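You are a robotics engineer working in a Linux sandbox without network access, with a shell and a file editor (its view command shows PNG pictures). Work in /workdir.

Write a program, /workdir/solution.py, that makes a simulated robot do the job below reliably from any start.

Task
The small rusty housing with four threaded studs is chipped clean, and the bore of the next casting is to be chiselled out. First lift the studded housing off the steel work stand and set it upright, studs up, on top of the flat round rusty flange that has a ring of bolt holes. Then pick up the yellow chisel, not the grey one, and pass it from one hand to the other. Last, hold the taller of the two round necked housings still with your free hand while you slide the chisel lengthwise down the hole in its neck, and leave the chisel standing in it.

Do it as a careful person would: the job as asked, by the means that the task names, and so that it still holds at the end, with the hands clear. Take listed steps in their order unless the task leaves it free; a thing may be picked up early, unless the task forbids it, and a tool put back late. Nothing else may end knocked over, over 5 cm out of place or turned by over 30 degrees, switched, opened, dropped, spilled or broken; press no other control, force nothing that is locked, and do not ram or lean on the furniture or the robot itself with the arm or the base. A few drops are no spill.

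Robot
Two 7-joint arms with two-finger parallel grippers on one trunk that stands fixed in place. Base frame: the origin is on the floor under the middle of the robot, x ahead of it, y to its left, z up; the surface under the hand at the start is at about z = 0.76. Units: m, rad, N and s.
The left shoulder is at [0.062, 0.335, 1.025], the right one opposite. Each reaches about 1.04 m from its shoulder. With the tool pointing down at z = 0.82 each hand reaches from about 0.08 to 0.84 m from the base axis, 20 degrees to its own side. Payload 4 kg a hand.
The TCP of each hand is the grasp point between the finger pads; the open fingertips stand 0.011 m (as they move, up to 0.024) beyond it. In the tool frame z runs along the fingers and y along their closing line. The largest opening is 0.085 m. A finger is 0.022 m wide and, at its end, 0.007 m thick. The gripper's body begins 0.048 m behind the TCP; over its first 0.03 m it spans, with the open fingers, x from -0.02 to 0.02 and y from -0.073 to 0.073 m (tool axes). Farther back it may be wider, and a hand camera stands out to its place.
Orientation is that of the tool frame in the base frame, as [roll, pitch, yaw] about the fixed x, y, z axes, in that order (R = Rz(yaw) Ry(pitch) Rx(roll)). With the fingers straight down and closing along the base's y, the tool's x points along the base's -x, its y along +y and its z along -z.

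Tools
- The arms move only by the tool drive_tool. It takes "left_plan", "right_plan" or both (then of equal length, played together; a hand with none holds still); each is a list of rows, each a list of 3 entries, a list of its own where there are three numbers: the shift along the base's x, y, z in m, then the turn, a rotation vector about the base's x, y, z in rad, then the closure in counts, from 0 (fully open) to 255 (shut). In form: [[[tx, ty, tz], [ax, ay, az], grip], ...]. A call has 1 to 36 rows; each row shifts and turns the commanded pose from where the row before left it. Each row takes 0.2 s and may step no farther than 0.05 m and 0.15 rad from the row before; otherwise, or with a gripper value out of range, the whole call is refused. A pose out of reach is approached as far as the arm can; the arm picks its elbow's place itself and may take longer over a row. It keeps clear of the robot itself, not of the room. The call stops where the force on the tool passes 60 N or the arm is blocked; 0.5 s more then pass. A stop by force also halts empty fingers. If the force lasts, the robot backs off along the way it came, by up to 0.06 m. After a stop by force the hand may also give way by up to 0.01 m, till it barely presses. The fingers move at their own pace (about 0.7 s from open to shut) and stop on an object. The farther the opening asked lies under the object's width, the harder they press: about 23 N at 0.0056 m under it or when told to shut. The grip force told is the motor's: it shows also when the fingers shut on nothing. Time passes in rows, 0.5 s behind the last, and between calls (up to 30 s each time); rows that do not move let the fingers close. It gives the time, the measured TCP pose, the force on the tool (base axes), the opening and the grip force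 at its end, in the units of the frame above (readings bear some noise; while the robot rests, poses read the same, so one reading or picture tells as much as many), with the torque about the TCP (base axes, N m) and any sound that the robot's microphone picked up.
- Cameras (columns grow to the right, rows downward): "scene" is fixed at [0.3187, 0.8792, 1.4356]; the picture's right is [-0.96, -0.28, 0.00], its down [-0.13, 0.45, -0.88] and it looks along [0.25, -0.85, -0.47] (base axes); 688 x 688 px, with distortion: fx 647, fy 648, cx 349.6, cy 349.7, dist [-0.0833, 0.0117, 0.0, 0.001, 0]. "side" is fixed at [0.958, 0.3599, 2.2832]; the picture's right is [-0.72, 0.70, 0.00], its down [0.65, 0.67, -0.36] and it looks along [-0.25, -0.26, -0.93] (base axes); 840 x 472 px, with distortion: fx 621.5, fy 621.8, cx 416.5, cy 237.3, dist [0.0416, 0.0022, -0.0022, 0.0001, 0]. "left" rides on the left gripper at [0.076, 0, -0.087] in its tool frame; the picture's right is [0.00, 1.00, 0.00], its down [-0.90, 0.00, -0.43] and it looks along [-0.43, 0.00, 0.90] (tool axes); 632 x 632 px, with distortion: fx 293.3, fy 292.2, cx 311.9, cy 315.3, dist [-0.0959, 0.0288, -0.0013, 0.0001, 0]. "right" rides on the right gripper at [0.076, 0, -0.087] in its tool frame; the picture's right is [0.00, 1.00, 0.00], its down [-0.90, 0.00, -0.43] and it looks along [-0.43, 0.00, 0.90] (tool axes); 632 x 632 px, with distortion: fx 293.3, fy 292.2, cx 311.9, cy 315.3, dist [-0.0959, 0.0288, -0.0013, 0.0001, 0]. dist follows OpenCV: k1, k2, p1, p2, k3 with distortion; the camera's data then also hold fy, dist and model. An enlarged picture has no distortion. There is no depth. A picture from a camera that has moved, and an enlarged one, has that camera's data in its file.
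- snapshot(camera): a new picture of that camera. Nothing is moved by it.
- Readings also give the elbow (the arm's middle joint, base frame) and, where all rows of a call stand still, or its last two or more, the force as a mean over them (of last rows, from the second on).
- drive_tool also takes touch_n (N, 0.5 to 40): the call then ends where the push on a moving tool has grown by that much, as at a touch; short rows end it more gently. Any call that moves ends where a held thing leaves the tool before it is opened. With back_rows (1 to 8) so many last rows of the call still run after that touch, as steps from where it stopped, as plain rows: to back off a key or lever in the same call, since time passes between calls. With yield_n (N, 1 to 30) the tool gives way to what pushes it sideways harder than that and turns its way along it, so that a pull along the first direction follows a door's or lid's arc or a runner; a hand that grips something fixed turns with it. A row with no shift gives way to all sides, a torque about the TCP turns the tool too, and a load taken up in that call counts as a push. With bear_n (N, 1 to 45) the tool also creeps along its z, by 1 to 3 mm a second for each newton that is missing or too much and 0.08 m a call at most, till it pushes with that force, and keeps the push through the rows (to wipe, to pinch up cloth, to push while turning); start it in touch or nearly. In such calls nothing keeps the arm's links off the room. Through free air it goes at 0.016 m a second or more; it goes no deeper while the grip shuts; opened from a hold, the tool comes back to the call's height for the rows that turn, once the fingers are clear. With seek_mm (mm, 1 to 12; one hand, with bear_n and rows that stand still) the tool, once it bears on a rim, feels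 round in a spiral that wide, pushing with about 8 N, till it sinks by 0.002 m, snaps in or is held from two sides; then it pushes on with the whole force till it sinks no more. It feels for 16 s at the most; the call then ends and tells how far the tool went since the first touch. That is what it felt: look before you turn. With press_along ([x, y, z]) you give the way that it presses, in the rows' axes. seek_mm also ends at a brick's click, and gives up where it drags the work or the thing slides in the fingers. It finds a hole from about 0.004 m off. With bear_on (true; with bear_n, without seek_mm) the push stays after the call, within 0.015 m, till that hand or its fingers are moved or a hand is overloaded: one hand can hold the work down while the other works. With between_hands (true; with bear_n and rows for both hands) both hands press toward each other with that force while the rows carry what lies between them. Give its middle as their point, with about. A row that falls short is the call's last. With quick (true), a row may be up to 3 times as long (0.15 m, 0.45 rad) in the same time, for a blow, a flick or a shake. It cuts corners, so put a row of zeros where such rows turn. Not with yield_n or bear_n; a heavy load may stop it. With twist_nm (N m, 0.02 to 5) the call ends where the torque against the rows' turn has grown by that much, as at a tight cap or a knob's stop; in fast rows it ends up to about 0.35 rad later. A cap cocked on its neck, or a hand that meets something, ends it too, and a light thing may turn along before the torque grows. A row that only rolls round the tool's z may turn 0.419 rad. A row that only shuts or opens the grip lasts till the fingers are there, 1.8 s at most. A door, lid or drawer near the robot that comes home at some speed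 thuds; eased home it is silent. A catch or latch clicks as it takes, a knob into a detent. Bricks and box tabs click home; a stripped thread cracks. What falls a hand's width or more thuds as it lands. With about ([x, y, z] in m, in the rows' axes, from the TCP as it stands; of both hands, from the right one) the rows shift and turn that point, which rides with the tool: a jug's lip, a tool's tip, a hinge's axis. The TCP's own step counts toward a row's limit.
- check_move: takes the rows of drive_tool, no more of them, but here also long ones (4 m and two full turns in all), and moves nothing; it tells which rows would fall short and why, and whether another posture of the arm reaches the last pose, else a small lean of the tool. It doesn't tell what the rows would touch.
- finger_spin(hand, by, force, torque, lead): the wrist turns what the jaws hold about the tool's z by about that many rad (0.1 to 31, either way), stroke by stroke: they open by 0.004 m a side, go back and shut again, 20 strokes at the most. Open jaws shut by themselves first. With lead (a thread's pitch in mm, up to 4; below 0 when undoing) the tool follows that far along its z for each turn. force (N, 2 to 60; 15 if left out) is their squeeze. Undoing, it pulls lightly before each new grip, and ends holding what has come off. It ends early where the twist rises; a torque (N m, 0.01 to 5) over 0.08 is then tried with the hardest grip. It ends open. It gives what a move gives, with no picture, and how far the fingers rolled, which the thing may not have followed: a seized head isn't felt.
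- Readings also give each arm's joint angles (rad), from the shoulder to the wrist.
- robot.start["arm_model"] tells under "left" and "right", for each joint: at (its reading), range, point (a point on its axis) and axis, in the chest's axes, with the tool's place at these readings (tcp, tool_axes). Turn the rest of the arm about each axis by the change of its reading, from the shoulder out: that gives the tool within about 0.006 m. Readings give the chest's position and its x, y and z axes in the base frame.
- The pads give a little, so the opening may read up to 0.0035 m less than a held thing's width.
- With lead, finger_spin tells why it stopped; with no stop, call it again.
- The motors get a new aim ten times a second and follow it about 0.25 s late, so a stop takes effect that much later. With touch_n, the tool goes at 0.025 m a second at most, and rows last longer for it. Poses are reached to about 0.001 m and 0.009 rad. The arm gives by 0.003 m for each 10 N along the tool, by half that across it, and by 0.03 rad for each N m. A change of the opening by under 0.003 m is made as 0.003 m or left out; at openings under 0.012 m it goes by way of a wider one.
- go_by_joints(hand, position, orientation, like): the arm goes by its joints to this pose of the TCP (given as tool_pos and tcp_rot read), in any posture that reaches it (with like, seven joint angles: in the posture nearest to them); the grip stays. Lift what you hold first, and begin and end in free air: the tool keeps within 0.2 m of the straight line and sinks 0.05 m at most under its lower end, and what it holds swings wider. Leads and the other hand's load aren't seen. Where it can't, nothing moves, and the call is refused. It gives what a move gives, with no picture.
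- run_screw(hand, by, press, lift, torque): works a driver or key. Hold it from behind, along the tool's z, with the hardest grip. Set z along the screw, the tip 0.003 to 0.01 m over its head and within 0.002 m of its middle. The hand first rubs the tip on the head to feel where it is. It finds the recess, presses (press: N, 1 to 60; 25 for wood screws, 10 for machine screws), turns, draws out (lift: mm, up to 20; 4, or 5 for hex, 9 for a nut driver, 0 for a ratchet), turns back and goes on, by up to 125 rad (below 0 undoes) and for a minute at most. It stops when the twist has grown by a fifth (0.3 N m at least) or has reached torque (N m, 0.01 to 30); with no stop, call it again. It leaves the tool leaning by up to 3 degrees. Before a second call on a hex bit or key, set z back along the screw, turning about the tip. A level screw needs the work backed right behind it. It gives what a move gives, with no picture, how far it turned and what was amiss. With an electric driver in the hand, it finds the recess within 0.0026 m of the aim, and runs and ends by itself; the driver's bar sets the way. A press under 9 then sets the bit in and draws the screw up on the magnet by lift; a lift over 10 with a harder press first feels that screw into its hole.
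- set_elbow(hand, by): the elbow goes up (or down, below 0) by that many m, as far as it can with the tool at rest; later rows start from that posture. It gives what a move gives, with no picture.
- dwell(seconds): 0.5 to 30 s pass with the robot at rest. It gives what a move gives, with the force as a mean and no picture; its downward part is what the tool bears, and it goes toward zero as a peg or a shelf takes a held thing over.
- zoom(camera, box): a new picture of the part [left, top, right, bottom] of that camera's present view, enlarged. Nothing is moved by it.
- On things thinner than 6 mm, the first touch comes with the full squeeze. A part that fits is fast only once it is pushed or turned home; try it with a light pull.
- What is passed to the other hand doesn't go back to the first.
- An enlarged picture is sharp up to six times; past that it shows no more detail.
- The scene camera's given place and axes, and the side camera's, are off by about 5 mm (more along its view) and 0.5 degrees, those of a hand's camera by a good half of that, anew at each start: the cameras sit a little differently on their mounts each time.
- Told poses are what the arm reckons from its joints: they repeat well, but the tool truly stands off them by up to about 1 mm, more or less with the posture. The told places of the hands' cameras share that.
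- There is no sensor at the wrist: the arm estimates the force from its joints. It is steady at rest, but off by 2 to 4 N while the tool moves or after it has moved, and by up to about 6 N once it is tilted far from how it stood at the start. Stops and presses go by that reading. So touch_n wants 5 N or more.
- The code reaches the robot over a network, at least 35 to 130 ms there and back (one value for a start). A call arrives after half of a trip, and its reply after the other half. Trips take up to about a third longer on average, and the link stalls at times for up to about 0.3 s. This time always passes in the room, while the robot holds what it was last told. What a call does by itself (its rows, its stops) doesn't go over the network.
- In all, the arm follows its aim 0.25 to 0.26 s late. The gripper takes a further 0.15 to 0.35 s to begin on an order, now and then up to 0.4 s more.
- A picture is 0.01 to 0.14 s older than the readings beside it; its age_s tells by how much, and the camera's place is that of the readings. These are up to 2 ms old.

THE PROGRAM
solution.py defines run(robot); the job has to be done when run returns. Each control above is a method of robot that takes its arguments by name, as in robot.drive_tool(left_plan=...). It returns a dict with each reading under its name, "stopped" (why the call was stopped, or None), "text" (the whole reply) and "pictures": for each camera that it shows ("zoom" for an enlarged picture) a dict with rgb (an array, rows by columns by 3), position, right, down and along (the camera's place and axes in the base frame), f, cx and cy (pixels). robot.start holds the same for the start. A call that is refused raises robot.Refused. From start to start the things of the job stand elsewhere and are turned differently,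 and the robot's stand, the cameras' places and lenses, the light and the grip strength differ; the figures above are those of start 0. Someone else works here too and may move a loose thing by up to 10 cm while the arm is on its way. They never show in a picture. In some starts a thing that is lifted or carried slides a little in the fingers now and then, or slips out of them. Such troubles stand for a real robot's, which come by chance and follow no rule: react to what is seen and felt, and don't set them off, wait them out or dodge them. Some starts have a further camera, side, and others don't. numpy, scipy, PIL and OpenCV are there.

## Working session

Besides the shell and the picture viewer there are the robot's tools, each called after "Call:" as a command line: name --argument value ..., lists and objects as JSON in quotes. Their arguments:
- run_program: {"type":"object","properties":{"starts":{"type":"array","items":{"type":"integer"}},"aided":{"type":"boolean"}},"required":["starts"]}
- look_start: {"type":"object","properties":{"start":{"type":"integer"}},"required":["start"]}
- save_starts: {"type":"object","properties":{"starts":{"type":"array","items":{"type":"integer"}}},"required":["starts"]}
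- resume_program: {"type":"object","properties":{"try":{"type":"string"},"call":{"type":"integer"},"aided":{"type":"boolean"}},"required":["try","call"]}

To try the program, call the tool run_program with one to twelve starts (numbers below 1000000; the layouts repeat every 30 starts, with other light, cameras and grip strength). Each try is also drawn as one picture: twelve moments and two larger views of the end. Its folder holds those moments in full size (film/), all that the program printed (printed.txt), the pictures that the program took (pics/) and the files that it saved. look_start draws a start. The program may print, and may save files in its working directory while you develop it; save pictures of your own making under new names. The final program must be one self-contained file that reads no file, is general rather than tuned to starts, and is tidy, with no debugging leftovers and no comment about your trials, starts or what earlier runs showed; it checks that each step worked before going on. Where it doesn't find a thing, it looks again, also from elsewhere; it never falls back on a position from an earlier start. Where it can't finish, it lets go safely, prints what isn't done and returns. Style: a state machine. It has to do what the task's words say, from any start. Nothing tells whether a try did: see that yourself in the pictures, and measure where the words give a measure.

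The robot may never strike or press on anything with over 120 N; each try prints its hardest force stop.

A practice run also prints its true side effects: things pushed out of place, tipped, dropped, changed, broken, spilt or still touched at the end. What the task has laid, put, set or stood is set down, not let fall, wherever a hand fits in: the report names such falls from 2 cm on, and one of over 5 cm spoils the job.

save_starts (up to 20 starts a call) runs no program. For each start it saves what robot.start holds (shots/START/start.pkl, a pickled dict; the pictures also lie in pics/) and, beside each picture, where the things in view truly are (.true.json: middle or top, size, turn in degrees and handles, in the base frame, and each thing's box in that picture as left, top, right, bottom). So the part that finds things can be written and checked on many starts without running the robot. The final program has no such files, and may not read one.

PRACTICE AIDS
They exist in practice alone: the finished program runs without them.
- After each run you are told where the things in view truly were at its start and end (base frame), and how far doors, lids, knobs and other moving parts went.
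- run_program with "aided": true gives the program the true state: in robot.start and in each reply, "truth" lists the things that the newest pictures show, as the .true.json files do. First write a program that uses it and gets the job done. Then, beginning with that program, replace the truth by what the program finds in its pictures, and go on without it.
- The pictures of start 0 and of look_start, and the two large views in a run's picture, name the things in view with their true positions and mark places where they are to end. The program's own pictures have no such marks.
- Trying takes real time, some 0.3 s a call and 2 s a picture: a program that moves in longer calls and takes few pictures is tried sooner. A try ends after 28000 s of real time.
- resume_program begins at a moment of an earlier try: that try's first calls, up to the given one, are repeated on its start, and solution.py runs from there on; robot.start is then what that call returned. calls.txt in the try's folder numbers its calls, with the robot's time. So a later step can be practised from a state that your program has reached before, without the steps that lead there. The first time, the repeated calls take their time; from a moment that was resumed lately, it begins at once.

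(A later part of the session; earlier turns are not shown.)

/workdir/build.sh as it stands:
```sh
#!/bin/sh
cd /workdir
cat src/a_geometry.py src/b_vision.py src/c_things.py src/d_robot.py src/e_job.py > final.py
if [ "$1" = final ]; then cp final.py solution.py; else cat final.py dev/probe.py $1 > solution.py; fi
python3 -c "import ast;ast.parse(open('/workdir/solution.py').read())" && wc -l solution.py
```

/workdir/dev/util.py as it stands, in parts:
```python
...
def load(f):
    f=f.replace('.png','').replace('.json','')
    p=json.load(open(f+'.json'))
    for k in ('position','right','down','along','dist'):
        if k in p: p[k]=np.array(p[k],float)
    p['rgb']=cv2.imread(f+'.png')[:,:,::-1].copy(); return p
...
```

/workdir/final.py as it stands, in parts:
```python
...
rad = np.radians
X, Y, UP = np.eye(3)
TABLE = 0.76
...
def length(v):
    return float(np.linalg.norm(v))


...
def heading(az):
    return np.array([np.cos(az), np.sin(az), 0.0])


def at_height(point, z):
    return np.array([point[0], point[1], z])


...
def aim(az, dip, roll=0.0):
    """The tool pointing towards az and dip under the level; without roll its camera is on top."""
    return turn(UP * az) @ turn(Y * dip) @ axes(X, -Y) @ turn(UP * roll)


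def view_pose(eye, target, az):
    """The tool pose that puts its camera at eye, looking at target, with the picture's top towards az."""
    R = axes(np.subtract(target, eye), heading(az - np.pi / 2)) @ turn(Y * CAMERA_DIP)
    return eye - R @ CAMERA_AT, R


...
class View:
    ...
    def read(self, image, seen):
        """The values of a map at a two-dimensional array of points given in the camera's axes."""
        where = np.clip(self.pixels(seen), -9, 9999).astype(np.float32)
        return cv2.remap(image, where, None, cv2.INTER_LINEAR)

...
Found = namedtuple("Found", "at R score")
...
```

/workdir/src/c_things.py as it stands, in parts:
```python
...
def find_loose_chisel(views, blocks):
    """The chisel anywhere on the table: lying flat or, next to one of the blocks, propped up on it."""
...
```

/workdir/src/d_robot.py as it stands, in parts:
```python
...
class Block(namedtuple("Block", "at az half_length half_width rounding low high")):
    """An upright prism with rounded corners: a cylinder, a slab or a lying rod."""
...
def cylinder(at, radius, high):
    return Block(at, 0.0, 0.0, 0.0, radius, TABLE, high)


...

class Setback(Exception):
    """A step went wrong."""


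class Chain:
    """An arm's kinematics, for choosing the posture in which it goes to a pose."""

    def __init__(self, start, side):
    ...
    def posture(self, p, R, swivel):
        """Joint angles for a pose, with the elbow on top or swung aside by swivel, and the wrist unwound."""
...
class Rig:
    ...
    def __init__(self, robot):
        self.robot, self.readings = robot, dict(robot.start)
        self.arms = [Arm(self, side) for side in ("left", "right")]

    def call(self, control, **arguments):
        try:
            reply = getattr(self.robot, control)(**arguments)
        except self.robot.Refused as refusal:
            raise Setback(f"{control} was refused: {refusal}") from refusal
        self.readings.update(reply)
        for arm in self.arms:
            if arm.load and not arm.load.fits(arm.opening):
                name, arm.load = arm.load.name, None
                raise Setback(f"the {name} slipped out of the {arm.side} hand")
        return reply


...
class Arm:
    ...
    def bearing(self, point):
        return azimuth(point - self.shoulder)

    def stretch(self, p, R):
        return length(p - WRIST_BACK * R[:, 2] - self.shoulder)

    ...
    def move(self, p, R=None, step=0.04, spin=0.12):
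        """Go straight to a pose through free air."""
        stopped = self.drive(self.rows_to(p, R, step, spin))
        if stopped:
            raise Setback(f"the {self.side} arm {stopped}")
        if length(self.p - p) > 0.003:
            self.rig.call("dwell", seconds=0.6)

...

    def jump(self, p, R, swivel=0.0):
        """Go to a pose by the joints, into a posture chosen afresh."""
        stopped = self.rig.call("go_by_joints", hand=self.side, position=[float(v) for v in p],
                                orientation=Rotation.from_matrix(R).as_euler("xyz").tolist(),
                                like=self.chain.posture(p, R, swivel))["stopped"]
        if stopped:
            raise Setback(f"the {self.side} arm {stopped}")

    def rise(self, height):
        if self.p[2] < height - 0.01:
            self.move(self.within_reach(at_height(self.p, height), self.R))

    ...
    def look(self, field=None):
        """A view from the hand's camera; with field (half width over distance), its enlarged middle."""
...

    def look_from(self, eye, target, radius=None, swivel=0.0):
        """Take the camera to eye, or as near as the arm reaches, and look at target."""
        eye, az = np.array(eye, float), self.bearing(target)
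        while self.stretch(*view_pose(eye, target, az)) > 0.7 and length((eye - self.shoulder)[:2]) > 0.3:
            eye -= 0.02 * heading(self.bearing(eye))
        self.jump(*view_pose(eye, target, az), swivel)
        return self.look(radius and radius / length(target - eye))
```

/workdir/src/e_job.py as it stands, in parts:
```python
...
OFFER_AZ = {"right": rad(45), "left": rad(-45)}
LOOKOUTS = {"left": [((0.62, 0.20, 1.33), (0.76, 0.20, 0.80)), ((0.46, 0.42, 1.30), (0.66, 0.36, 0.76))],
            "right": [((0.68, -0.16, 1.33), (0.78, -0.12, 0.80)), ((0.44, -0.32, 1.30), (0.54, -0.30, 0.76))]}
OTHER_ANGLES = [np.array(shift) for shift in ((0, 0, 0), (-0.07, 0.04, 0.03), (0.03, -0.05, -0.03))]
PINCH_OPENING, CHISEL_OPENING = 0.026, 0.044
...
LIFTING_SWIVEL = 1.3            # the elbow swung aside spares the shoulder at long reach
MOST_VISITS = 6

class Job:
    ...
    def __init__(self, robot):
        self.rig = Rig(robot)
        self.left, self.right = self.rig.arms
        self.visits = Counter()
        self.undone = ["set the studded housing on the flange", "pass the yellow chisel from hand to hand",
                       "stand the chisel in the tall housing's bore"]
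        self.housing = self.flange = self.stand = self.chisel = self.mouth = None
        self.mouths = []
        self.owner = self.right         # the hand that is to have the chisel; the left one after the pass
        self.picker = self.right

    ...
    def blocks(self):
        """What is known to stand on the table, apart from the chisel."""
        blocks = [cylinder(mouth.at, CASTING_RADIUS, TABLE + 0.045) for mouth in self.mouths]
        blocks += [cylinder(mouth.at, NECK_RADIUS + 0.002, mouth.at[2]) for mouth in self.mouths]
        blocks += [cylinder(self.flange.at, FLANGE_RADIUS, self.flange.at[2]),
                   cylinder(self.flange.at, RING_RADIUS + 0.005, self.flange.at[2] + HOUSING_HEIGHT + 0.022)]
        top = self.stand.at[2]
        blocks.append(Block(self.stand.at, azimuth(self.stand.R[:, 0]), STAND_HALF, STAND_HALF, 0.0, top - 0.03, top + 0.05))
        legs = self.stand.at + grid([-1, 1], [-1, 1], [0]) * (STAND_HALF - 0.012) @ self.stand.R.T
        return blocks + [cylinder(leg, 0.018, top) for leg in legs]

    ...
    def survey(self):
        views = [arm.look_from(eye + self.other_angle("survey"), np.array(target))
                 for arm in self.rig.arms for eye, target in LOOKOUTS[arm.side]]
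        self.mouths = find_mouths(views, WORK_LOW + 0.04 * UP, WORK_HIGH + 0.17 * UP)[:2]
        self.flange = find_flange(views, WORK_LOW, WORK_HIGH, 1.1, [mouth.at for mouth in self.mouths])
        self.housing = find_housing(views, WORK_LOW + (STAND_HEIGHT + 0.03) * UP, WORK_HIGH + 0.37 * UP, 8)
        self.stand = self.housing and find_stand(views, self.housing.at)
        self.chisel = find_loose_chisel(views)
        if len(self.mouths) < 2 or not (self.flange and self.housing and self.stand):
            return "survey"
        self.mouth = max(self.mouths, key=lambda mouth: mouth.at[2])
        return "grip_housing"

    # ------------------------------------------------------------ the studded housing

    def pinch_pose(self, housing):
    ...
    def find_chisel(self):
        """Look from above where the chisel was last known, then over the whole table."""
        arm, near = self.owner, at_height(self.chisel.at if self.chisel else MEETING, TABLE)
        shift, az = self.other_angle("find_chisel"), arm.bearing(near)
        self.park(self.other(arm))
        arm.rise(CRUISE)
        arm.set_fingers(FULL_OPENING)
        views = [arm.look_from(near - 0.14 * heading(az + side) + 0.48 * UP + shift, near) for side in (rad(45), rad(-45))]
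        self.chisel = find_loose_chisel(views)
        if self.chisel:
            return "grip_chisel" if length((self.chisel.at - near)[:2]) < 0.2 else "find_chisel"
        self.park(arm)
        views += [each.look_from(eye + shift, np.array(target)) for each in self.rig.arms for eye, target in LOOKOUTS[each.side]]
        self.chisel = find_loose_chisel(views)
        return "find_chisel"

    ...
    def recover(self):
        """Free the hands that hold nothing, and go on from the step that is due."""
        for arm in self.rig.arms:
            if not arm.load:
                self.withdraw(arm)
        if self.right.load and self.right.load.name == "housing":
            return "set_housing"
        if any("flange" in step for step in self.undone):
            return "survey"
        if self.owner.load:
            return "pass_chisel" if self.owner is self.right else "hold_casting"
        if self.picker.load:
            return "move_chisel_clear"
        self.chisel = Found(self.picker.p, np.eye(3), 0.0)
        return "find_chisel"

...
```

```bash
cd /workdir && python3 - <<'E'
s=open('src/d_robot.py').read()
s=s.replace('''class Setback(Exception):
    """A step went wrong."""
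''','''class Setback(Exception):
    """A step went wrong."""


class Refusal(Setback):
    """The robot would not make a move."""
''')
s=s.replace('raise Setback(f"{control} was refused','raise Refusal(f"{control} was refused')
s=s.replace('''        self.robot, self.readings = robot, dict(robot.start)
''','''        self.robot, self.readings = robot, dict(robot.start)
        self.lost_at = None
''')
s=s.replace('''                name, arm.load = arm.load.name, None
''','''                name, arm.load, self.lost_at = arm.load.name, None, arm.p
''')
a=s.index("    def jump(self"); b=s.index("    def rise(self")
s=s[:a]+'''    def go_by_joints(self, p, R, swivel):
        stopped = self.rig.call("go_by_joints", hand=self.side, position=[float(v) for v in p],
                                orientation=Rotation.from_matrix(R).as_euler("xyz").tolist(),
                                like=self.chain.posture(p, R, swivel))["stopped"]
        if stopped:
            raise Setback(f"the {self.side} arm {stopped}")

    def jump(self, p, R, swivel=0.0):
        """Go to a pose in a posture chosen afresh, if need be by way of a plain one."""
        try:
            self.go_by_joints(p, R, swivel)
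        except Refusal:
            halfway = at_height((self.p + p) / 2, max(self.p[2], p[2]))
            self.go_by_joints(halfway, aim(self.bearing(halfway), rad(65)), 0.0)
            self.go_by_joints(p, R, swivel)

'''+s[b:]
a=s.index("    def look_from(self")
s=s[:a]+'''    def look_from(self, eye, target, radius=None):
        """Take the camera to eye, or as near as the arm gets with ease, and look at target."""
        eye, az = np.clip(eye, [0.3, -0.42, TABLE], [1.0, 0.55, 1.4]), self.bearing(target)
        outward = heading(self.bearing(eye))
        out = (eye - self.shoulder) @ outward
        for distance in np.arange(max(out, 0.4), 0.39, -0.02):
            place = eye + (distance - out) * outward
            p, R = view_pose(place, target, az)
            if self.stretch(p, R) < 0.7:
                break
        self.jump(p, R)
        return self.look(radius and radius / length(target - place))
'''
open('src/d_robot.py','w').write(s)

s=open('src/e_job.py').read()
a=s.index("LOOKOUTS = "); b=s.index("OTHER_ANGLES =")
s=s[:a]+'''LOOKOUTS = {"left": [((0.52, 0.20, 1.33), (0.62, 0.22, TABLE)), ((0.46, 0.48, 1.28), (0.58, 0.42, TABLE))],
            "right": [((0.56, -0.12, 1.33), (0.64, -0.16, TABLE)), ((0.46, -0.38, 1.28), (0.50, -0.32, TABLE))]}
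'''+s[b:]
s=s.replace('''        return blocks + [cylinder(leg, 0.018, top) for leg in legs]''','''        return blocks + [cylinder(leg, 0.018, top) for leg in legs] + [self.room_side]''')
s=s.replace('''        self.housing = self.flange = self.stand = self.chisel = self.mouth = None
''','''        self.housing = self.flange = self.stand = self.chisel = self.mouth = self.room_side = None
''')
s=s.replace('''        self.chisel = find_loose_chisel(views)
        if len(self.mouths) < 2 or not (self.flange and self.housing and self.stand):
            return "survey"
        self.mouth = max(self.mouths, key=lambda mouth: mouth.at[2])
''','''        if len(self.mouths) < 2 or not (self.flange and self.housing and self.stand):
            return "survey"
        self.mouth = max(self.mouths, key=lambda mouth: mouth.at[2])
        outermost = min(thing.at[1] for thing in (self.flange, self.housing, *self.mouths))
        self.room_side = Block(np.array([0.0, outermost - ELBOW_ROOM - 1.0, 0.0]), 0.0, 2.0, 1.0, 0.0, 0.0, 3.0)
        self.chisel = find_loose_chisel(views, self.blocks())
''')
s=s.replace("MOST_VISITS = 6","ELBOW_ROOM = 0.18               # the hands go no farther than this beyond the work, to keep off the room\nMOST_VISITS = 6")
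s=s.replace("find_loose_chisel(views)","find_loose_chisel(views, self.blocks())")
s=s.replace('''        views = [arm.look_from(near - 0.14 * heading(az + side) + 0.48 * UP + shift, near) for side in (rad(45), rad(-45))]''',
'''        views = [arm.look_from(near - 0.15 * heading(az + side) + 0.48 * UP + shift, near) for side in (rad(70), rad(-70))]''')
s=s.replace('''        self.chisel = Found(self.picker.p, np.eye(3), 0.0)
        return "find_chisel"''','''        if self.rig.lost_at is not None:
            self.chisel, self.rig.lost_at = Found(self.rig.lost_at, np.eye(3), 0.0), None
        return "find_chisel"''')
open('src/e_job.py','w').write(s)
E
./build.sh
```

```text
1248 solution.py
```

Call:
run_program --starts '[0]' --aided true

```text
start 0: the program ran to its end; ended at 203 s after 91 calls; force stops 0; side effects: none; picture: runs/009_start0/film.png
truly, at the start (base frame, m): studded suction housing middle [0.873, 0.053, 1.022], turned -87.0 degrees; adapter flange middle [0.693, -0.411, 0.775], turned -82.0 degrees; yellow cold chisel middle [0.443, -0.293, 0.771], turned -104.0 degrees; tall bearing housing middle [0.744, 0.363, 0.819], turned -65.0 degrees; tall housing bush top [0.744, 0.363, 0.76], turned -90.0 degrees
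truly, at the end (base frame, m): studded suction housing middle [0.694, -0.41, 0.827], turned -135.0 degrees; adapter flange middle [0.693, -0.411, 0.775], turned -82.0 degrees; yellow cold chisel middle [0.738, 0.357, 0.858], turned 46.0 degrees; tall bearing housing middle [0.742, 0.363, 0.819], turned -67.0 degrees; tall housing bush top [0.742, 0.363, 0.76], turned -92.0 degrees; scale flake middle [0.806, 0.182, 0.967], turned -70.0 degrees; scale flake middle [0.848, 0.188, 0.967], turned 20.0 degrees; short bearing housing middle [0.605, 0.411, 0.794], turned -43.0 degrees; steel work stand middle [0.87, 0.092, 0.892], turned -75.0 degrees; rust flake middle [0.551, 0.669, 0.762], turned 103.0 degrees; rust flake middle [1.013, 0.314, 0.762], turned 87.0 degrees
truly, parts that move: lattice gate turns from 32 (shut) to -35 (open) degrees: 0 at the start, 0 to 0 on the way, 0 at the end; slatted gate leaf turns from 0 (shut) to 170 (open) degrees: 0 at the start, 0 to 0 on the way, 0 at the end
159.8 OUT OF REACH pass_chisel
202.5 The job is done.
```

```bash
cd /workdir && cat runs/009_start0/log.txt | cut -c1-250
```

```text
   mount_error -> [ 0.006  0.001 -0.001] | true  (0.2s)
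   mount_error -> [0.001 0.004 0.002] | true  (0.2s)
== survey
#1 9.2 go_by left [0.509, 0.21, 1.215] F[-0.3, -0.9, -0.1] w0.0853 q[0.3, -0.1, -0.1, 1.5, 0.2, 1.1, -0.2] e[0.04, 0.34, 1.44]  
#2 9.2 snapshot left
#3 12.7 go_by left [0.455, 0.462, 1.166] F[1.9, -1.2, -1.3] w0.0853 q[-0.6, -0.2, 0.0, 1.8, -0.5, 1.0, 0.6] e[0.0, 0.3, 1.44]  
#4 12.7 snapshot left
#5 21.7 go_by right [0.546, -0.136, 1.216] F[-1.5, -1.3, 1.5] w0.0853 q[0.6, 0.1, 0.1, 1.3, 0.2, 1.2, -0.2] e[0.11, -0.31, 1.44]  
#6 21.7 snapshot right
#7 24.7 go_by right [0.437, -0.368, 1.168] F[-0.1, 0.2, -1.0] w0.0853 q[-0.3, -0.2, 0.0, 1.8, -0.3, 1.1, 0.4] e[-0.02, -0.31, 1.44]  
#8 24.7 snapshot right
   find_mouths -> [0.606 0.41  0.829] z[0. 0. 1.] s2.94 ; [0.743 0.362 0.879] z[0. 0. 1.] s2.77 | true [0.744, 0.363, 0.819] y-65.0 t0 (1.4s)
   find_flange -> [ 0.692 -0.409  0.79 ] z[0. 0. 1.] s1.70 | true [0.693, -0.411, 0.775] y-82.0 t0 (0.8s)
   find_housing -> [0.874 0.055 1.038] z[0.41 0.12 0.9 ] s2.11 | true [0.873, 0.053, 1.022] y-87.0 t25 (6.0s)
   find_stand -> [0.862 0.089 0.955] z[0. 0. 1.] s1.15 | true  (1.1s)
   find_loose_chisel -> [ 0.44  -0.294  0.771] z[-0.24 -0.97  0.  ] s2.01 | true [0.443, -0.293, 0.771] y-104.0 t0 (1.3s)
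== grip_housing
#9 36.0 drive[1] right [0.438, -0.368, 1.168] F[-0.3, 0.2, -1.1] w0.0853 q[-0.3, -0.2, 0.0, 1.8, -0.3, 1.1, 0.4] e[-0.02, -0.31, 1.44]  
#10 39.1 go_by right [0.807, -0.03, 1.167] F[-1.2, -0.1, -0.8] w0.0853 q[0.2, 0.7, -0.0, 0.9, -0.6, 0.8, 0.5] e[0.32, -0.28, 1.35]  
#11 39.1 zoom right
#12 43.6 go_by right [0.766, 0.057, 1.168] F[-1.2, -0.7, -0.7] w0.0853 q[0.7, 0.7, 0.0, 0.9, 0.6, 0.8, -0.5] e[0.27, -0.17, 1.35]  
#13 43.6 zoom right
   find_housing -> [0.877 0.055 1.038] z[0.39 0.1  0.92] s2.34 | true [0.873, 0.053, 1.022] y-87.0 t25 (1.0s)
#14 49.1 go_by right [0.739, 0.018, 1.139] F[0.5, 1.3, 0.0] w0.0853 q[1.3, 0.7, 1.2, 1.5, 1.5, -0.4, -0.6] e[0.16, -0.06, 1.33]  
#15 50.8 drive[1] right [0.739, 0.018, 1.139] F[0.4, 1.2, 0.0] w0.0255 q[1.3, 0.7, 1.2, 1.5, 1.5, -0.4, -0.6] e[0.16, -0.06, 1.33]  
#16 52.4 drive[5] right [0.79, 0.033, 1.072] F[-2.8, 1.4, -1.1] w0.026 q[1.1, 0.9, 1.2, 1.4, 1.2, -0.4, -0.4] e[0.22, -0.03, 1.27]  
#17 52.4 snapshot right
#18 55.5 drive[11] touch right [0.837, 0.049, 1.051] F[-3.4, 0.1, 0.3] w0.026 q[1.0, 1.0, 1.1, 1.2, 1.4, -0.4, -0.6] e[0.26, -0.03, 1.24]  
#19 56.8 drive[1] right [0.836, 0.05, 1.051] F[-1.0, 1.3, 2.4] w0.0088 q[1.0, 1.0, 1.1, 1.2, 1.4, -0.4, -0.6] e[0.26, -0.03, 1.24]  
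== lift_housing
#20 59.4 drive[6] right [0.818, 0.042, 1.092] F[-3.0, -0.6, -9.2] w0.0088 q[1.1, 0.9, 1.1, 1.3, 1.5, -0.4, -0.7] e[0.24, -0.04, 1.27]  
#21 60.8 drive[4] right [0.764, 0.016, 1.108] F[-1.2, 1.3, -10.6] w0.0088 q[1.2, 0.8, 1.2, 1.5, 1.3, -0.4, -0.4] e[0.19, -0.05, 1.31]  
#22 63.8 drive[8] right [0.56, -0.039, 1.108] F[-2.1, -0.3, -9.0] w0.0088 q[1.7, 0.6, 1.1, 1.9, 1.2, 0.6, -0.5] e[0.03, -0.1, 1.38]  
== set_housing
#23 67.0 drive[12] right [0.564, -0.364, 0.997] F[-2.0, -0.2, -10.0] w0.0088 q[1.1, 0.6, 1.0, 2.4, 2.4, 0.6, -1.7] e[0.18, -0.11, 1.37]  
#24 67.0 snapshot right
   find_flange -> [ 0.691 -0.409  0.79 ] z[0. 0. 1.] s1.45 | true [0.693, -0.411, 0.775] y-82.0 t0 (0.2s)
#25 70.0 drive[6] right [0.658, -0.382, 0.89] F[-3.5, -2.1, -9.8] w0.0088 q[0.8, 1.3, 0.7, 2.1, 2.2, 1.1, -2.1] e[0.34, -0.03, 1.13]  
#26 71.5 drive[4] right [0.659, -0.382, 0.853] F[-3.6, -0.5, -5.7] w0.0088 q[0.8, 1.4, 0.7, 2.1, 2.2, 1.1, -2.1] e[0.34, -0.02, 1.09]  
#27 74.5 drive[14] touch right [0.659, -0.382, 0.838] F[-1.9, -0.9, -1.9] w0.0088 q[0.8, 1.4, 0.7, 2.1, 2.1, 1.1, -2.1] e[0.35, -0.02, 1.07]  stopped in row 12 (right hand): the force on the tool changed by as much as
#28 77.3 drive[1] right [0.659, -0.382, 0.837] F[-1.6, -0.4, 0.2] w0.0255 q[0.8, 1.4, 0.7, 2.1, 2.1, 1.1, -2.1] e[0.35, -0.03, 1.07]  
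#29 78.5 drive[3] right [0.619, -0.358, 0.837] F[-2.9, -2.5, -0.6] w0.0255 q[0.9, 1.4, 0.6, 2.1, 2.1, 1.1, -2.2] e[0.32, -0.0, 1.07]  
#30 80.3 drive[5] right [0.602, -0.348, 0.997] F[-4.3, -3.4, -2.2] w0.0255 q[1.1, 0.6, 1.1, 2.2, 2.2, 0.2, -1.4] e[0.17, -0.12, 1.37]  
== check_housing
#31 81.9 drive[1] right [0.602, -0.348, 0.997] F[-3.8, -3.3, -1.3] w0.0853 q[1.1, 0.6, 1.1, 2.2, 2.2, 0.3, -1.4] e[0.17, -0.12, 1.37]  
#32 83.2 drive[3] right [0.603, -0.349, 1.1] F[-2.7, -2.3, -2.0] w0.0853 q[1.4, 0.7, 1.7, 2.0, 2.2, -0.3, -1.3] e[0.11, -0.05, 1.33]  
#33 92.3 go_by right [0.552, -0.413, 1.089] F[-2.6, -3.2, -0.6] w0.0853 q[0.0, -0.0, 0.3, 2.1, -0.7, 0.3, 0.7] e[0.05, -0.34, 1.45]  
#34 92.3 zoom right
#35 98.4 go_by right [0.585, -0.322, 1.092] F[-3.8, -1.8, -2.0] w0.0853 q[0.4, 0.1, 0.1, 1.9, 0.9, 0.7, -1.0] e[0.12, -0.31, 1.44]  
#36 98.4 zoom right
   find_housing -> [ 0.693 -0.409  0.844] z[-0.01  0.02  1.  ] s2.24 | true [0.694, -0.41, 0.827] y-135.0 t0 (1.1s)
== find_chisel
#37 100.5 drive[1] right [0.585, -0.321, 1.092] F[-3.7, -1.8, -2.1] w0.0853 q[0.4, 0.1, 0.1, 1.9, 0.9, 0.7, -1.0] e[0.12, -0.31, 1.44]  
#38 106.5 go_by right [0.414, -0.404, 1.133] F[-1.1, -0.6, -1.1] w0.0853 q[-0.5, -0.1, 0.1, 1.8, -0.5, 1.3, 0.8] e[0.03, -0.32, 1.44]  
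#39 106.5 snapshot right
#40 112.2 go_by right [0.387, -0.176, 1.133] F[-1.0, -4.9, 0.5] w0.0853 q[0.7, -0.0, -0.2, 1.8, 0.6, 1.3, -0.8] e[0.05, -0.35, 1.44]  
#41 112.2 snapshot right
   find_loose_chisel -> [ 0.442 -0.291  0.771] z[-0.25 -0.97 -0.  ] s2.01 | true [0.443, -0.293, 0.771] y-104.0 t0 (0.8s)
== grip_chisel
#42 120.0 go_by right [0.442, -0.291, 1.1] F[-0.3, -0.5, 0.1] w0.0853 q[0.1, 0.2, -0.0, 1.5, 0.0, 1.5, 1.2] e[0.13, -0.33, 1.44]  
#43 121.5 drive[1] right [0.442, -0.291, 1.1] F[-0.4, -0.6, 0.1] w0.0445 q[0.1, 0.2, -0.0, 1.5, 0.0, 1.5, 1.2] e[0.13, -0.33, 1.44]  
#44 123.4 drive[6] right [0.442, -0.29, 0.875] F[-0.2, -1.5, 3.3] w0.0445 q[0.1, 0.4, -0.0, 2.0, 0.0, 0.8, 1.2] e[0.23, -0.32, 1.41]  
#45 123.4 snapshot right
   refind_chisel -> [ 0.442 -0.292  0.771] z[-0.25 -0.97  0.  ] s2.53 | true [0.443, -0.293, 0.771] y-104.0 t0 (0.6s)
#46 125.4 drive[3] right [0.442, -0.293, 0.826] F[0.3, -2.5, 2.8] w0.0445 q[0.1, 0.5, -0.0, 2.0, 0.0, 0.6, 1.2] e[0.27, -0.32, 1.39]  
#47 127.6 drive[8] touch right [0.442, -0.292, 0.786] F[-0.5, -1.9, 2.8] w0.0445 q[0.1, 0.6, -0.0, 2.1, 0.0, 0.5, 1.2] e[0.3, -0.31, 1.37]  
#48 127.6 snapshot right
   refind_chisel -> [ 0.443 -0.292  0.771] z[-0.24 -0.97 -0.  ] s2.65 | true [0.443, -0.293, 0.771] y-104.0 t0 (0.7s)
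#49 130.0 drive[1] right [0.443, -0.292, 0.786] F[0.2, -0.9, 3.3] w0.022 q[0.1, 0.6, -0.0, 2.1, 0.0, 0.5, 1.2] e[0.3, -0.32, 1.37]  
#50 131.8 drive[6] right [0.442, -0.293, 0.866] F[1.2, -1.1, -3.5] w0.022 q[0.1, 0.4, -0.0, 2.0, 0.0, 0.7, 1.2] e[0.23, -0.32, 1.41]  
#51 132.8 drive[2] right [0.442, -0.293, 0.92] F[0.2, -1.0, -2.8] w0.022 q[0.1, 0.3, -0.0, 1.9, 0.0, 0.9, 1.2] e[0.2, -0.33, 1.42]  
== raise_chisel
#52 136.0 drive[12] right [0.503, 0.033, 0.92] F[-1.6, -1.6, -4.9] w0.022 q[0.6, 0.7, -0.1, 1.2, 0.0, 1.2, 0.6] e[0.28, -0.17, 1.34]  
#53 138.3 go_by right [0.502, 0.032, 0.921] F[0.2, -0.2, -3.3] w0.022 q[0.7, 0.7, 0.0, 1.2, -0.0, 1.2, 0.1] e[0.28, -0.16, 1.34]  
#54 142.6 drive[18] right [0.518, 0.05, 0.947] F[-2.5, 1.9, -6.2] w0.022 q[0.3, 1.1, -0.4, 2.3, 0.3, -1.7, 0.4] e[0.41, -0.22, 1.24]  
== pass_chisel
#55 143.4 drive[1] left [0.455, 0.462, 1.166] F[1.7, -0.2, -0.8] w0.0853 q[-0.6, -0.2, 0.0, 1.8, -0.5, 1.0, 0.6] e[0.0, 0.3, 1.44]  
#56 149.3 go_by left [0.451, 0.138, 1.056] F[1.7, 0.8, 0.0] w0.0853 q[0.1, 0.0, 0.1, 2.5, 1.2, -0.8, -0.6] e[0.07, 0.33, 1.44]  
#57 149.3 snapshot left
#58 149.3 snapshot right
   sight_load -> True [0.529 0.061 0.945] z[ 0.01  0.01 -1.  ] s0.59 load [None, (array([-0.002,  0.   ,  0.016]), array([-1.   , -0.   ,  0.008]))] | true [0.529, 0.061, 0.946] y-4.0 t90
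#59 151.8 drive[1] left [0.451, 0.138, 1.056] F[1.3, 0.6, -0.1] w0.0505 q[0.1, 0.0, 0.1, 2.5, 1.2, -0.8, -0.6] e[0.07, 0.33, 1.44]  
#60 153.2 drive[3] left [0.498, 0.091, 1.04] F[0.3, 1.4, 0.1] w0.0505 q[0.1, 0.1, -0.1, 2.3, 1.1, -0.6, -0.7] e[0.12, 0.33, 1.44]  
#61 155.8 drive[10] touch left [0.526, 0.064, 1.017] F[0.4, 0.9, -0.1] w0.0505 q[0.2, 0.3, -0.1, 2.3, 0.8, -0.6, -0.5] e[0.17, 0.31, 1.43]  
#62 157.3 drive[1] left [0.526, 0.064, 1.017] F[-0.2, 1.0, 0.4] w0.0215 q[0.2, 0.3, -0.1, 2.3, 0.9, -0.6, -0.5] e[0.17, 0.31, 1.43]  
#63 158.5 drive[1] right [0.518, 0.05, 0.948] F[-1.4, 3.3, -0.8] w0.0505 q[0.3, 1.0, -0.4, 2.3, 0.3, -1.7, 0.4] e[0.41, -0.22, 1.24]  
#64 159.8 drive[3] right [0.479, 0.01, 0.956] F[-0.2, 4.4, -0.6] w0.0505 q[0.2, 1.0, -0.5, 2.5, 0.3, -1.7, 0.5] e[0.41, -0.27, 1.25] OUT-OF-REACH 
#65 161.0 dwell right [0.479, 0.01, 0.955] F[-0.2, 4.4, -0.7] w0.0505 q[0.2, 1.0, -0.5, 2.5, 0.3, -1.7, 0.5] e[0.41, -0.27, 1.25]  
#66 162.4 drive[1] right [0.479, 0.01, 0.955] F[-0.1, 4.3, -0.7] w0.0853 q[0.2, 1.0, -0.5, 2.5, 0.3, -1.7, 0.5] e[0.41, -0.27, 1.25]  
#67 162.4 snapshot right
   sight_load -> True [0.53  0.062 0.944] z[ 0.01  0.01 -1.  ] s1.10 load [(array([-0.06, -0.  ,  0.04]), array([-0.866,  0.   ,  0.5  ])), None] | true [0.53, 0.061, 0.945] y46.0 t91
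== hold_casting
#68 164.4 drive[3] left [0.526, 0.064, 1.091] F[1.2, 0.3, -4.4] w0.0215 q[0.1, 0.1, -0.2, 2.1, 1.4, -0.4, -1.1] e[0.11, 0.33, 1.44]  
#69 167.8 drive[14] left [0.676, 0.428, 1.089] F[1.8, -0.4, -5.1] w0.0215 q[-0.5, 0.6, 0.1, 1.4, 1.9, -1.2, -1.2] e[0.26, 0.45, 1.38]  
#70 168.7 drive[1] right [0.479, 0.011, 0.955] F[-0.5, 3.8, -0.1] w0.0853 q[0.2, 1.0, -0.5, 2.5, 0.3, -1.7, 0.5] e[0.41, -0.27, 1.25]  
#71 171.8 drive[9] right [0.67, 0.287, 0.988] F[-1.4, 0.6, 0.7] w0.0853 q[0.5, 1.0, -0.5, 1.4, -0.2, -0.5, 0.6] e[0.37, -0.16, 1.26]  
#72 171.8 snapshot right
   find_mouths -> [0.741 0.363 0.879] z[0. 0. 1.] s2.70 | true [0.744, 0.363, 0.819] y-65.0 t0 (0.1s)
   sight_load -> True [0.678 0.426 1.021] z[-0.01  0.01 -1.  ] s1.73 load [(array([-0.057, -0.   ,  0.037]), array([-0.871,  0.   ,  0.491])), None] | true [0.679, 0.425, 1.017] y-168.0 t90
#73 174.8 drive[5] right [0.702, 0.323, 0.91] F[-0.4, 2.5, -0.8] w0.0853 q[0.6, 1.2, -0.5, 1.2, -0.1, -0.5, 0.6] e[0.39, -0.12, 1.18]  
#74 176.2 drive[3] right [0.706, 0.328, 0.858] F[-1.5, 1.8, -2.6] w0.0853 q[0.6, 1.3, -0.5, 1.1, -0.1, -0.6, 0.5] e[0.4, -0.11, 1.13]  
#75 176.2 snapshot right
   find_mouths -> [0.742 0.362 0.879] z[0. 0. 1.] s2.46 | true [0.744, 0.363, 0.819] y-65.0 t0 (0.2s)
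#76 179.0 drive[9] touch right [0.739, 0.359, 0.859] F[-0.4, 2.9, -0.1] w0.0853 q[0.6, 1.4, -0.5, 0.8, -0.1, -0.4, 0.6] e[0.4, -0.09, 1.1]  
#77 180.9 drive[1] right [0.739, 0.36, 0.859] F[0.0, 1.5, -0.5] w0.0635 q[0.6, 1.4, -0.5, 0.8, -0.1, -0.4, 0.6] e[0.4, -0.09, 1.1]  
== insert_chisel
#78 180.9 snapshot right
   find_mouths -> [0.742 0.362 0.879] z[0. 0. 1.] s2.27 | true [0.744, 0.363, 0.819] y-65.0 t0 (0.3s)
#79 183.0 drive[5] left [0.739, 0.365, 1.075] F[1.8, 0.7, -4.0] w0.0215 q[-0.4, 0.6, 0.1, 1.4, 1.9, -1.1, -1.3] e[0.29, 0.43, 1.36]  
#80 183.0 snapshot right
#81 184.3 drive[2] left [0.738, 0.366, 1.061] F[2.0, 0.7, -5.4] w0.0215 q[-0.4, 0.7, 0.1, 1.4, 1.9, -1.1, -1.3] e[0.3, 0.43, 1.36]  
#82 189.9 drive[25] touch left [0.738, 0.366, 0.941] F[2.0, -0.2, -4.6] w0.0215 q[-0.4, 0.8, 0.0, 1.5, 1.7, -1.0, -0.9] e[0.34, 0.46, 1.31]  
#83 192.5 drive[14] touch left [0.738, 0.366, 0.929] F[1.2, -0.2, -1.5] w0.0215 q[-0.4, 0.8, 0.0, 1.5, 1.7, -1.0, -0.9] e[0.35, 0.46, 1.3]  stopped in row 10 (left hand): the force on the tool changed by as much as 
== let_go
#84 193.9 drive[1] left [0.738, 0.366, 0.929] F[1.4, -0.4, 0.2] w0.0505 q[-0.4, 0.8, 0.0, 1.5, 1.7, -1.0, -0.9] e[0.35, 0.46, 1.3]  
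#85 195.9 drive[6] left [0.663, 0.44, 0.988] F[2.1, -0.5, -0.9] w0.05 q[-0.6, 0.7, 0.1, 1.6, 1.8, -1.2, -1.0] e[0.29, 0.48, 1.35]  
#86 197.3 drive[1] right [0.738, 0.359, 0.858] F[-0.7, 3.5, -0.9] w0.0853 q[0.6, 1.4, -0.5, 0.8, -0.1, -0.4, 0.6] e[0.4, -0.09, 1.1]  
#87 199.3 drive[3] right [0.704, 0.324, 0.857] F[-1.0, 1.4, 1.5] w0.0853 q[0.6, 1.3, -0.5, 1.1, -0.1, -0.6, 0.5] e[0.4, -0.11, 1.14]  
#88 201.1 drive[5] right [0.659, 0.278, 0.988] F[-1.3, 2.9, -2.8] w0.0853 q[0.5, 1.0, -0.5, 1.4, -0.2, -0.6, 0.6] e[0.36, -0.16, 1.26]  
== check_chisel
#89 202.5 drive[1] left [0.663, 0.44, 0.987] F[1.6, -0.4, -1.0] w0.0853 q[-0.6, 0.7, 0.1, 1.6, 1.8, -1.2, -1.0] e[0.29, 0.48, 1.35]  
#90 202.5 snapshot left
#91 202.5 snapshot right
   chisel_stands_in_bore -> True [0.678 0.426 1.021] z[-0.01  0.01 -1.  ] s1.73 load [None, None] | true [0.738, 0.357, 0.858] y46.0 t94
PRINT The job is done.
```

View /workdir/runs/009_start0/film.png

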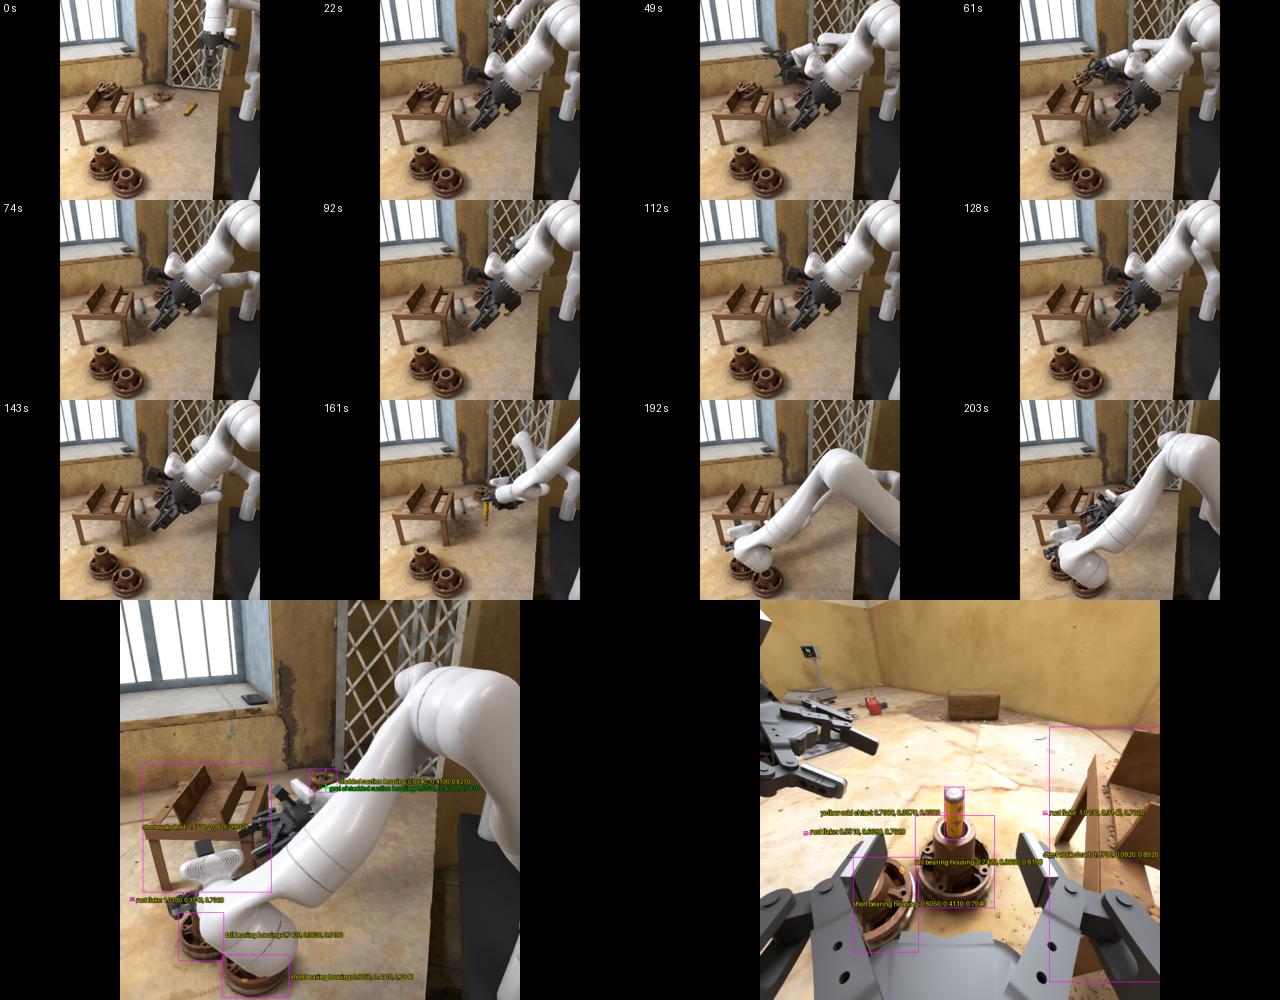

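Call:
run_program --starts '[6,10,13,15,18,20]' --aided true

```text
start 6: the program ran to its end; ended at 178 s after 86 calls; force stops 0; side effects: none; picture: runs/010_start6/film.png
truly, at the start (base frame, m): studded suction housing middle [0.872, 0.003, 1.022], turned -87.0 degrees; adapter flange middle [0.693, -0.461, 0.775], turned -82.0 degrees; yellow cold chisel middle [0.537, -0.222, 0.771], turned 179.0 degrees; tall bearing housing middle [0.744, 0.313, 0.819], turned -65.0 degrees; tall housing bush top [0.744, 0.313, 0.76], turned -90.0 degrees
truly, at the end (base frame, m): studded suction housing middle [0.696, -0.459, 0.827], turned -135.0 degrees; adapter flange middle [0.693, -0.461, 0.775], turned -82.0 degrees; yellow cold chisel middle [0.595, 0.147, 0.771], turned -134.0 degrees; tall bearing housing middle [0.744, 0.313, 0.819], turned -65.0 degrees; tall housing bush top [0.744, 0.313, 0.76], turned -90.0 degrees; rust flake middle [0.672, -0.088, 0.761], turned 111.0 degrees; scale flake middle [0.848, 0.138, 0.967], turned 20.0 degrees; steel work stand middle [0.87, 0.042, 0.892], turned -75.0 degrees; short bearing housing middle [0.605, 0.361, 0.794], turned -43.0 degrees
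truly, parts that move: lattice gate turns from 32 (shut) to -35 (open) degrees: 0 at the start, 0 to 0 on the way, 0 at the end; slatted gate leaf turns from 0 (shut) to 170 (open) degrees: 0 at the start, 0 to 0 on the way, 0 at the end
162.8 Giving up: pass_chisel does not succeed.
178.1 Not done: pass the yellow chisel from hand to hand.
178.1 Not done: stand the chisel in the tall housing's bore.
repeats {'pass_chisel': 6}

start 10: the program ran to its end; ended at 426 s after 205 calls; force stops 0; side effects: none; picture: runs/010_start10/film.png
truly, at the start (base frame, m): studded suction housing middle [0.873, 0.053, 1.022], turned -87.0 degrees; adapter flange middle [0.693, -0.411, 0.775], turned -82.0 degrees; yellow cold chisel middle [0.454, -0.299, 0.771], turned 130.0 degrees; tall bearing housing middle [0.744, 0.363, 0.819], turned -65.0 degrees; tall housing bush top [0.744, 0.363, 0.76], turned -90.0 degrees
truly, at the end (base frame, m): studded suction housing middle [0.7, -0.411, 0.827], turned -138.0 degrees; adapter flange middle [0.693, -0.411, 0.775], turned -82.0 degrees; yellow cold chisel middle [0.671, 0.366, 0.809], turned 112.0 degrees; tall bearing housing middle [0.739, 0.359, 0.819], turned -71.0 degrees; tall housing bush top [0.739, 0.359, 0.76], turned -96.0 degrees; lattice gate middle [0.476, -0.636, 1.183], turned to 0.0 degrees (shut 32.0, open -35.0); short bearing housing middle [0.602, 0.405, 0.794], turned -46.0 degrees; scale flake middle [0.806, 0.182, 0.967], turned -70.0 degrees; scale flake middle [0.848, 0.188, 0.967], turned 20.0 degrees; slatted gate leaf middle [0.364, -0.691, 1.186], turned to 0.0 degrees (shut 0.0, open 170.0); rust flake middle [0.551, 0.669, 0.762], turned 103.0 degrees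; steel work stand middle [0.87, 0.092, 0.892], turned -75.0 degrees
truly, parts that move: lattice gate turns from 32 (shut) to -35 (open) degrees: 0 at the start, 0 to 0 on the way, 0 at the end; slatted gate leaf turns from 0 (shut) to 170 (open) degrees: 0 at the start, 0 to 0 on the way, 0 at the end
128.9 grip_chisel: the chisel slipped out of the right hand
174.9 raise_chisel: the chisel slipped out of the right hand
359.7 raise_chisel: the chisel slipped out of the left hand
425.6 Giving up: find_chisel does not succeed.
425.6 Not done: stand the chisel in the tall housing's bore.
repeats {'find_chisel': 6, 'grip_chisel': 5, 'recover': 3, 'raise_chisel': 3, 'insert_chisel': 5}

start 13: the program ran to its end; ended at 381 s after 181 calls; force stops 0; side effects: none; picture: runs/010_start13/film.png
truly, at the start (base frame, m): studded suction housing middle [0.872, 0.003, 1.022], turned -87.0 degrees; adapter flange middle [0.693, -0.461, 0.775], turned -82.0 degrees; yellow cold chisel middle [0.444, -0.368, 0.771], turned -62.0 degrees; tall bearing housing middle [0.744, 0.313, 0.819], turned -65.0 degrees; tall housing bush top [0.744, 0.313, 0.76], turned -90.0 degrees
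truly, at the end (base frame, m): studded suction housing middle [0.707, -0.465, 0.827], turned -130.0 degrees; adapter flange middle [0.693, -0.461, 0.775], turned -82.0 degrees; yellow cold chisel middle [0.766, 0.561, 0.771], turned 122.0 degrees; tall bearing housing middle [0.743, 0.312, 0.819], turned -65.0 degrees; tall housing bush top [0.743, 0.312, 0.76], turned -90.0 degrees; lattice gate middle [0.476, -0.686, 1.183], turned to 0.0 degrees (shut 32.0, open -35.0); slatted gate leaf middle [0.364, -0.741, 1.186], turned to 0.0 degrees (shut 0.0, open 170.0); short bearing housing middle [0.605, 0.361, 0.794], turned -43.0 degrees; brass slug middle [0.653, -0.351, 0.761], turned -90.0 degrees; swarf crumb middle [0.618, -0.541, 0.762], turned 110.0 degrees; swarf crumb middle [0.615, -0.559, 0.762], turned 10.0 degrees; rusty wire offcut middle [0.611, -0.585, 0.761], turned -112.0 degrees; rusty wire offcut middle [0.651, -0.547, 0.761], turned 168.0 degrees
truly, parts that move: lattice gate turns from 32 (shut) to -35 (open) degrees: 0 at the start, 0 to 0 on the way, 0 at the end; slatted gate leaf turns from 0 (shut) to 170 (open) degrees: 0 at the start, 0 to 0 on the way, 0 at the end
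126.9 raise_chisel: the chisel slipped out of the right hand
194.9 OUT OF REACH pass_chisel
381.2 Giving up: find_chisel does not succeed.
381.2 Not done: stand the chisel in the tall housing's bore.
repeats {'find_chisel': 6, 'grip_chisel': 2, 'raise_chisel': 2, 'insert_chisel': 2}

start 15: the program ran to its end; ended at 328 s after 162 calls; force stops 0; side effects: none; picture: runs/010_start15/film.png
truly, at the start (base frame, m): studded suction housing middle [0.873, 0.103, 1.022], turned -87.0 degrees; adapter flange middle [0.693, -0.361, 0.775], turned -82.0 degrees; yellow cold chisel middle [0.634, -0.106, 0.771], turned -72.0 degrees; tall bearing housing middle [0.744, 0.413, 0.819], turned -65.0 degrees; tall housing bush top [0.744, 0.413, 0.76], turned -90.0 degrees
truly, at the end (base frame, m): studded suction housing middle [0.696, -0.362, 0.827], turned -129.0 degrees; adapter flange middle [0.693, -0.361, 0.775], turned -82.0 degrees; yellow cold chisel middle [0.864, 0.293, 0.771], turned 38.0 degrees; tall bearing housing middle [0.738, 0.41, 0.819], turned -69.0 degrees; tall housing bush top [0.738, 0.41, 0.76], turned -94.0 degrees; short bearing housing middle [0.605, 0.461, 0.794], turned -43.0 degrees; steel work stand middle [0.87, 0.142, 0.892], turned -75.0 degrees; rust flake middle [1.013, 0.364, 0.762], turned 87.0 degrees; rust flake middle [0.551, 0.719, 0.762], turned 103.0 degrees
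truly, parts that move: lattice gate turns from 32 (shut) to -35 (open) degrees: 0 at the start, 0 to 0 on the way, 0 at the end; slatted gate leaf turns from 0 (shut) to 170 (open) degrees: 0 at the start, 0 to 0 on the way, 0 at the end
133.2 grip_chisel: the chisel slipped out of the right hand
321.4 Giving up: insert_chisel does not succeed.
323.7 the chisel slipped out of the left hand
328.2 the right arm stopped in row 6 (right hand): the arm was blocked (hand on the other arm); the commanded pose is now the measured one
328.2 Not done: stand the chisel in the tall housing's bore.
repeats {'find_chisel': 3, 'grip_chisel': 3, 'insert_chisel': 6}

start 18: the program ran to its end; ended at 260 s after 121 calls; force stops 0; side effects: none; picture: runs/010_start18/film.png
truly, at the start (base frame, m): studded suction housing middle [0.923, 0.053, 1.022], turned -87.0 degrees; adapter flange middle [0.743, -0.411, 0.775], turned -82.0 degrees; yellow cold chisel middle [0.596, -0.052, 0.771], turned 141.0 degrees; tall bearing housing middle [0.794, 0.363, 0.819], turned -65.0 degrees; tall housing bush top [0.794, 0.363, 0.76], turned -90.0 degrees
truly, at the end (base frame, m): studded suction housing middle [0.742, -0.41, 0.827], turned -135.0 degrees; adapter flange middle [0.743, -0.411, 0.775], turned -82.0 degrees; yellow cold chisel middle [0.792, 0.36, 0.858], turned 42.0 degrees; tall bearing housing middle [0.793, 0.362, 0.819], turned -65.0 degrees; scale flake middle [0.856, 0.182, 0.967], turned -70.0 degrees; short bearing housing middle [0.655, 0.411, 0.794], turned -43.0 degrees; scale flake middle [0.898, 0.188, 0.967], turned 20.0 degrees; steel work stand middle [0.92, 0.092, 0.892], turned -75.0 degrees; rust flake middle [0.601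, 0.669, 0.762], turned 103.0 degrees; rust flake middle [1.063, 0.314, 0.762], turned 87.0 degrees
truly, parts that move: lattice gate turns from 32 (shut) to -35 (open) degrees: 0 at the start, 0 to 0 on the way, 0 at the end; slatted gate leaf turns from 0 (shut) to 170 (open) degrees: 0 at the start, 0 to 0 on the way, 0 at the end
43.4 grip_housing: go_by_joints was refused: it found no way there; nothing moved
259.7 The job is done.
repeats {'survey': 2, 'grip_housing': 2, 'find_chisel': 2, 'grip_chisel': 2}

start 20: the program ran to its end; ended at 266 s after 118 calls; force stops 0; side effects: none; picture: runs/010_start20/film.png
truly, at the start (base frame, m): studded suction housing middle [0.873, 0.103, 1.022], turned -87.0 degrees; adapter flange middle [0.693, -0.361, 0.775], turned -82.0 degrees; yellow cold chisel middle [0.46, 0.032, 0.771], turned -43.0 degrees; tall bearing housing middle [0.744, 0.413, 0.819], turned -65.0 degrees; tall housing bush top [0.744, 0.413, 0.76], turned -90.0 degrees
truly, at the end (base frame, m): studded suction housing middle [0.703, -0.368, 0.827], turned -135.0 degrees; adapter flange middle [0.693, -0.361, 0.775], turned -82.0 degrees; yellow cold chisel middle [0.745, 0.414, 0.858], turned -133.0 degrees; tall bearing housing middle [0.743, 0.411, 0.819], turned -68.0 degrees; scale flake middle [0.806, 0.232, 0.967], turned -70.0 degrees; scale flake middle [0.848, 0.238, 0.967], turned 20.0 degrees; short bearing housing middle [0.605, 0.461, 0.794], turned -43.0 degrees; steel work stand middle [0.87, 0.142, 0.892], turned -75.0 degrees; rust flake middle [0.551, 0.719, 0.762], turned 103.0 degrees; rust flake middle [1.013, 0.364, 0.762], turned 87.0 degrees
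truly, parts that move: lattice gate turns from 32 (shut) to -35 (open) degrees: 0 at the start, 0 to 0 on the way, 0 at the end; slatted gate leaf turns from 0 (shut) to 170 (open) degrees: 0 at the start, 0 to 0 on the way, 0 at the end
265.8 The job is done.
repeats {'survey': 2, 'grip_housing': 2, 'find_chisel': 2, 'grip_chisel': 2}
```

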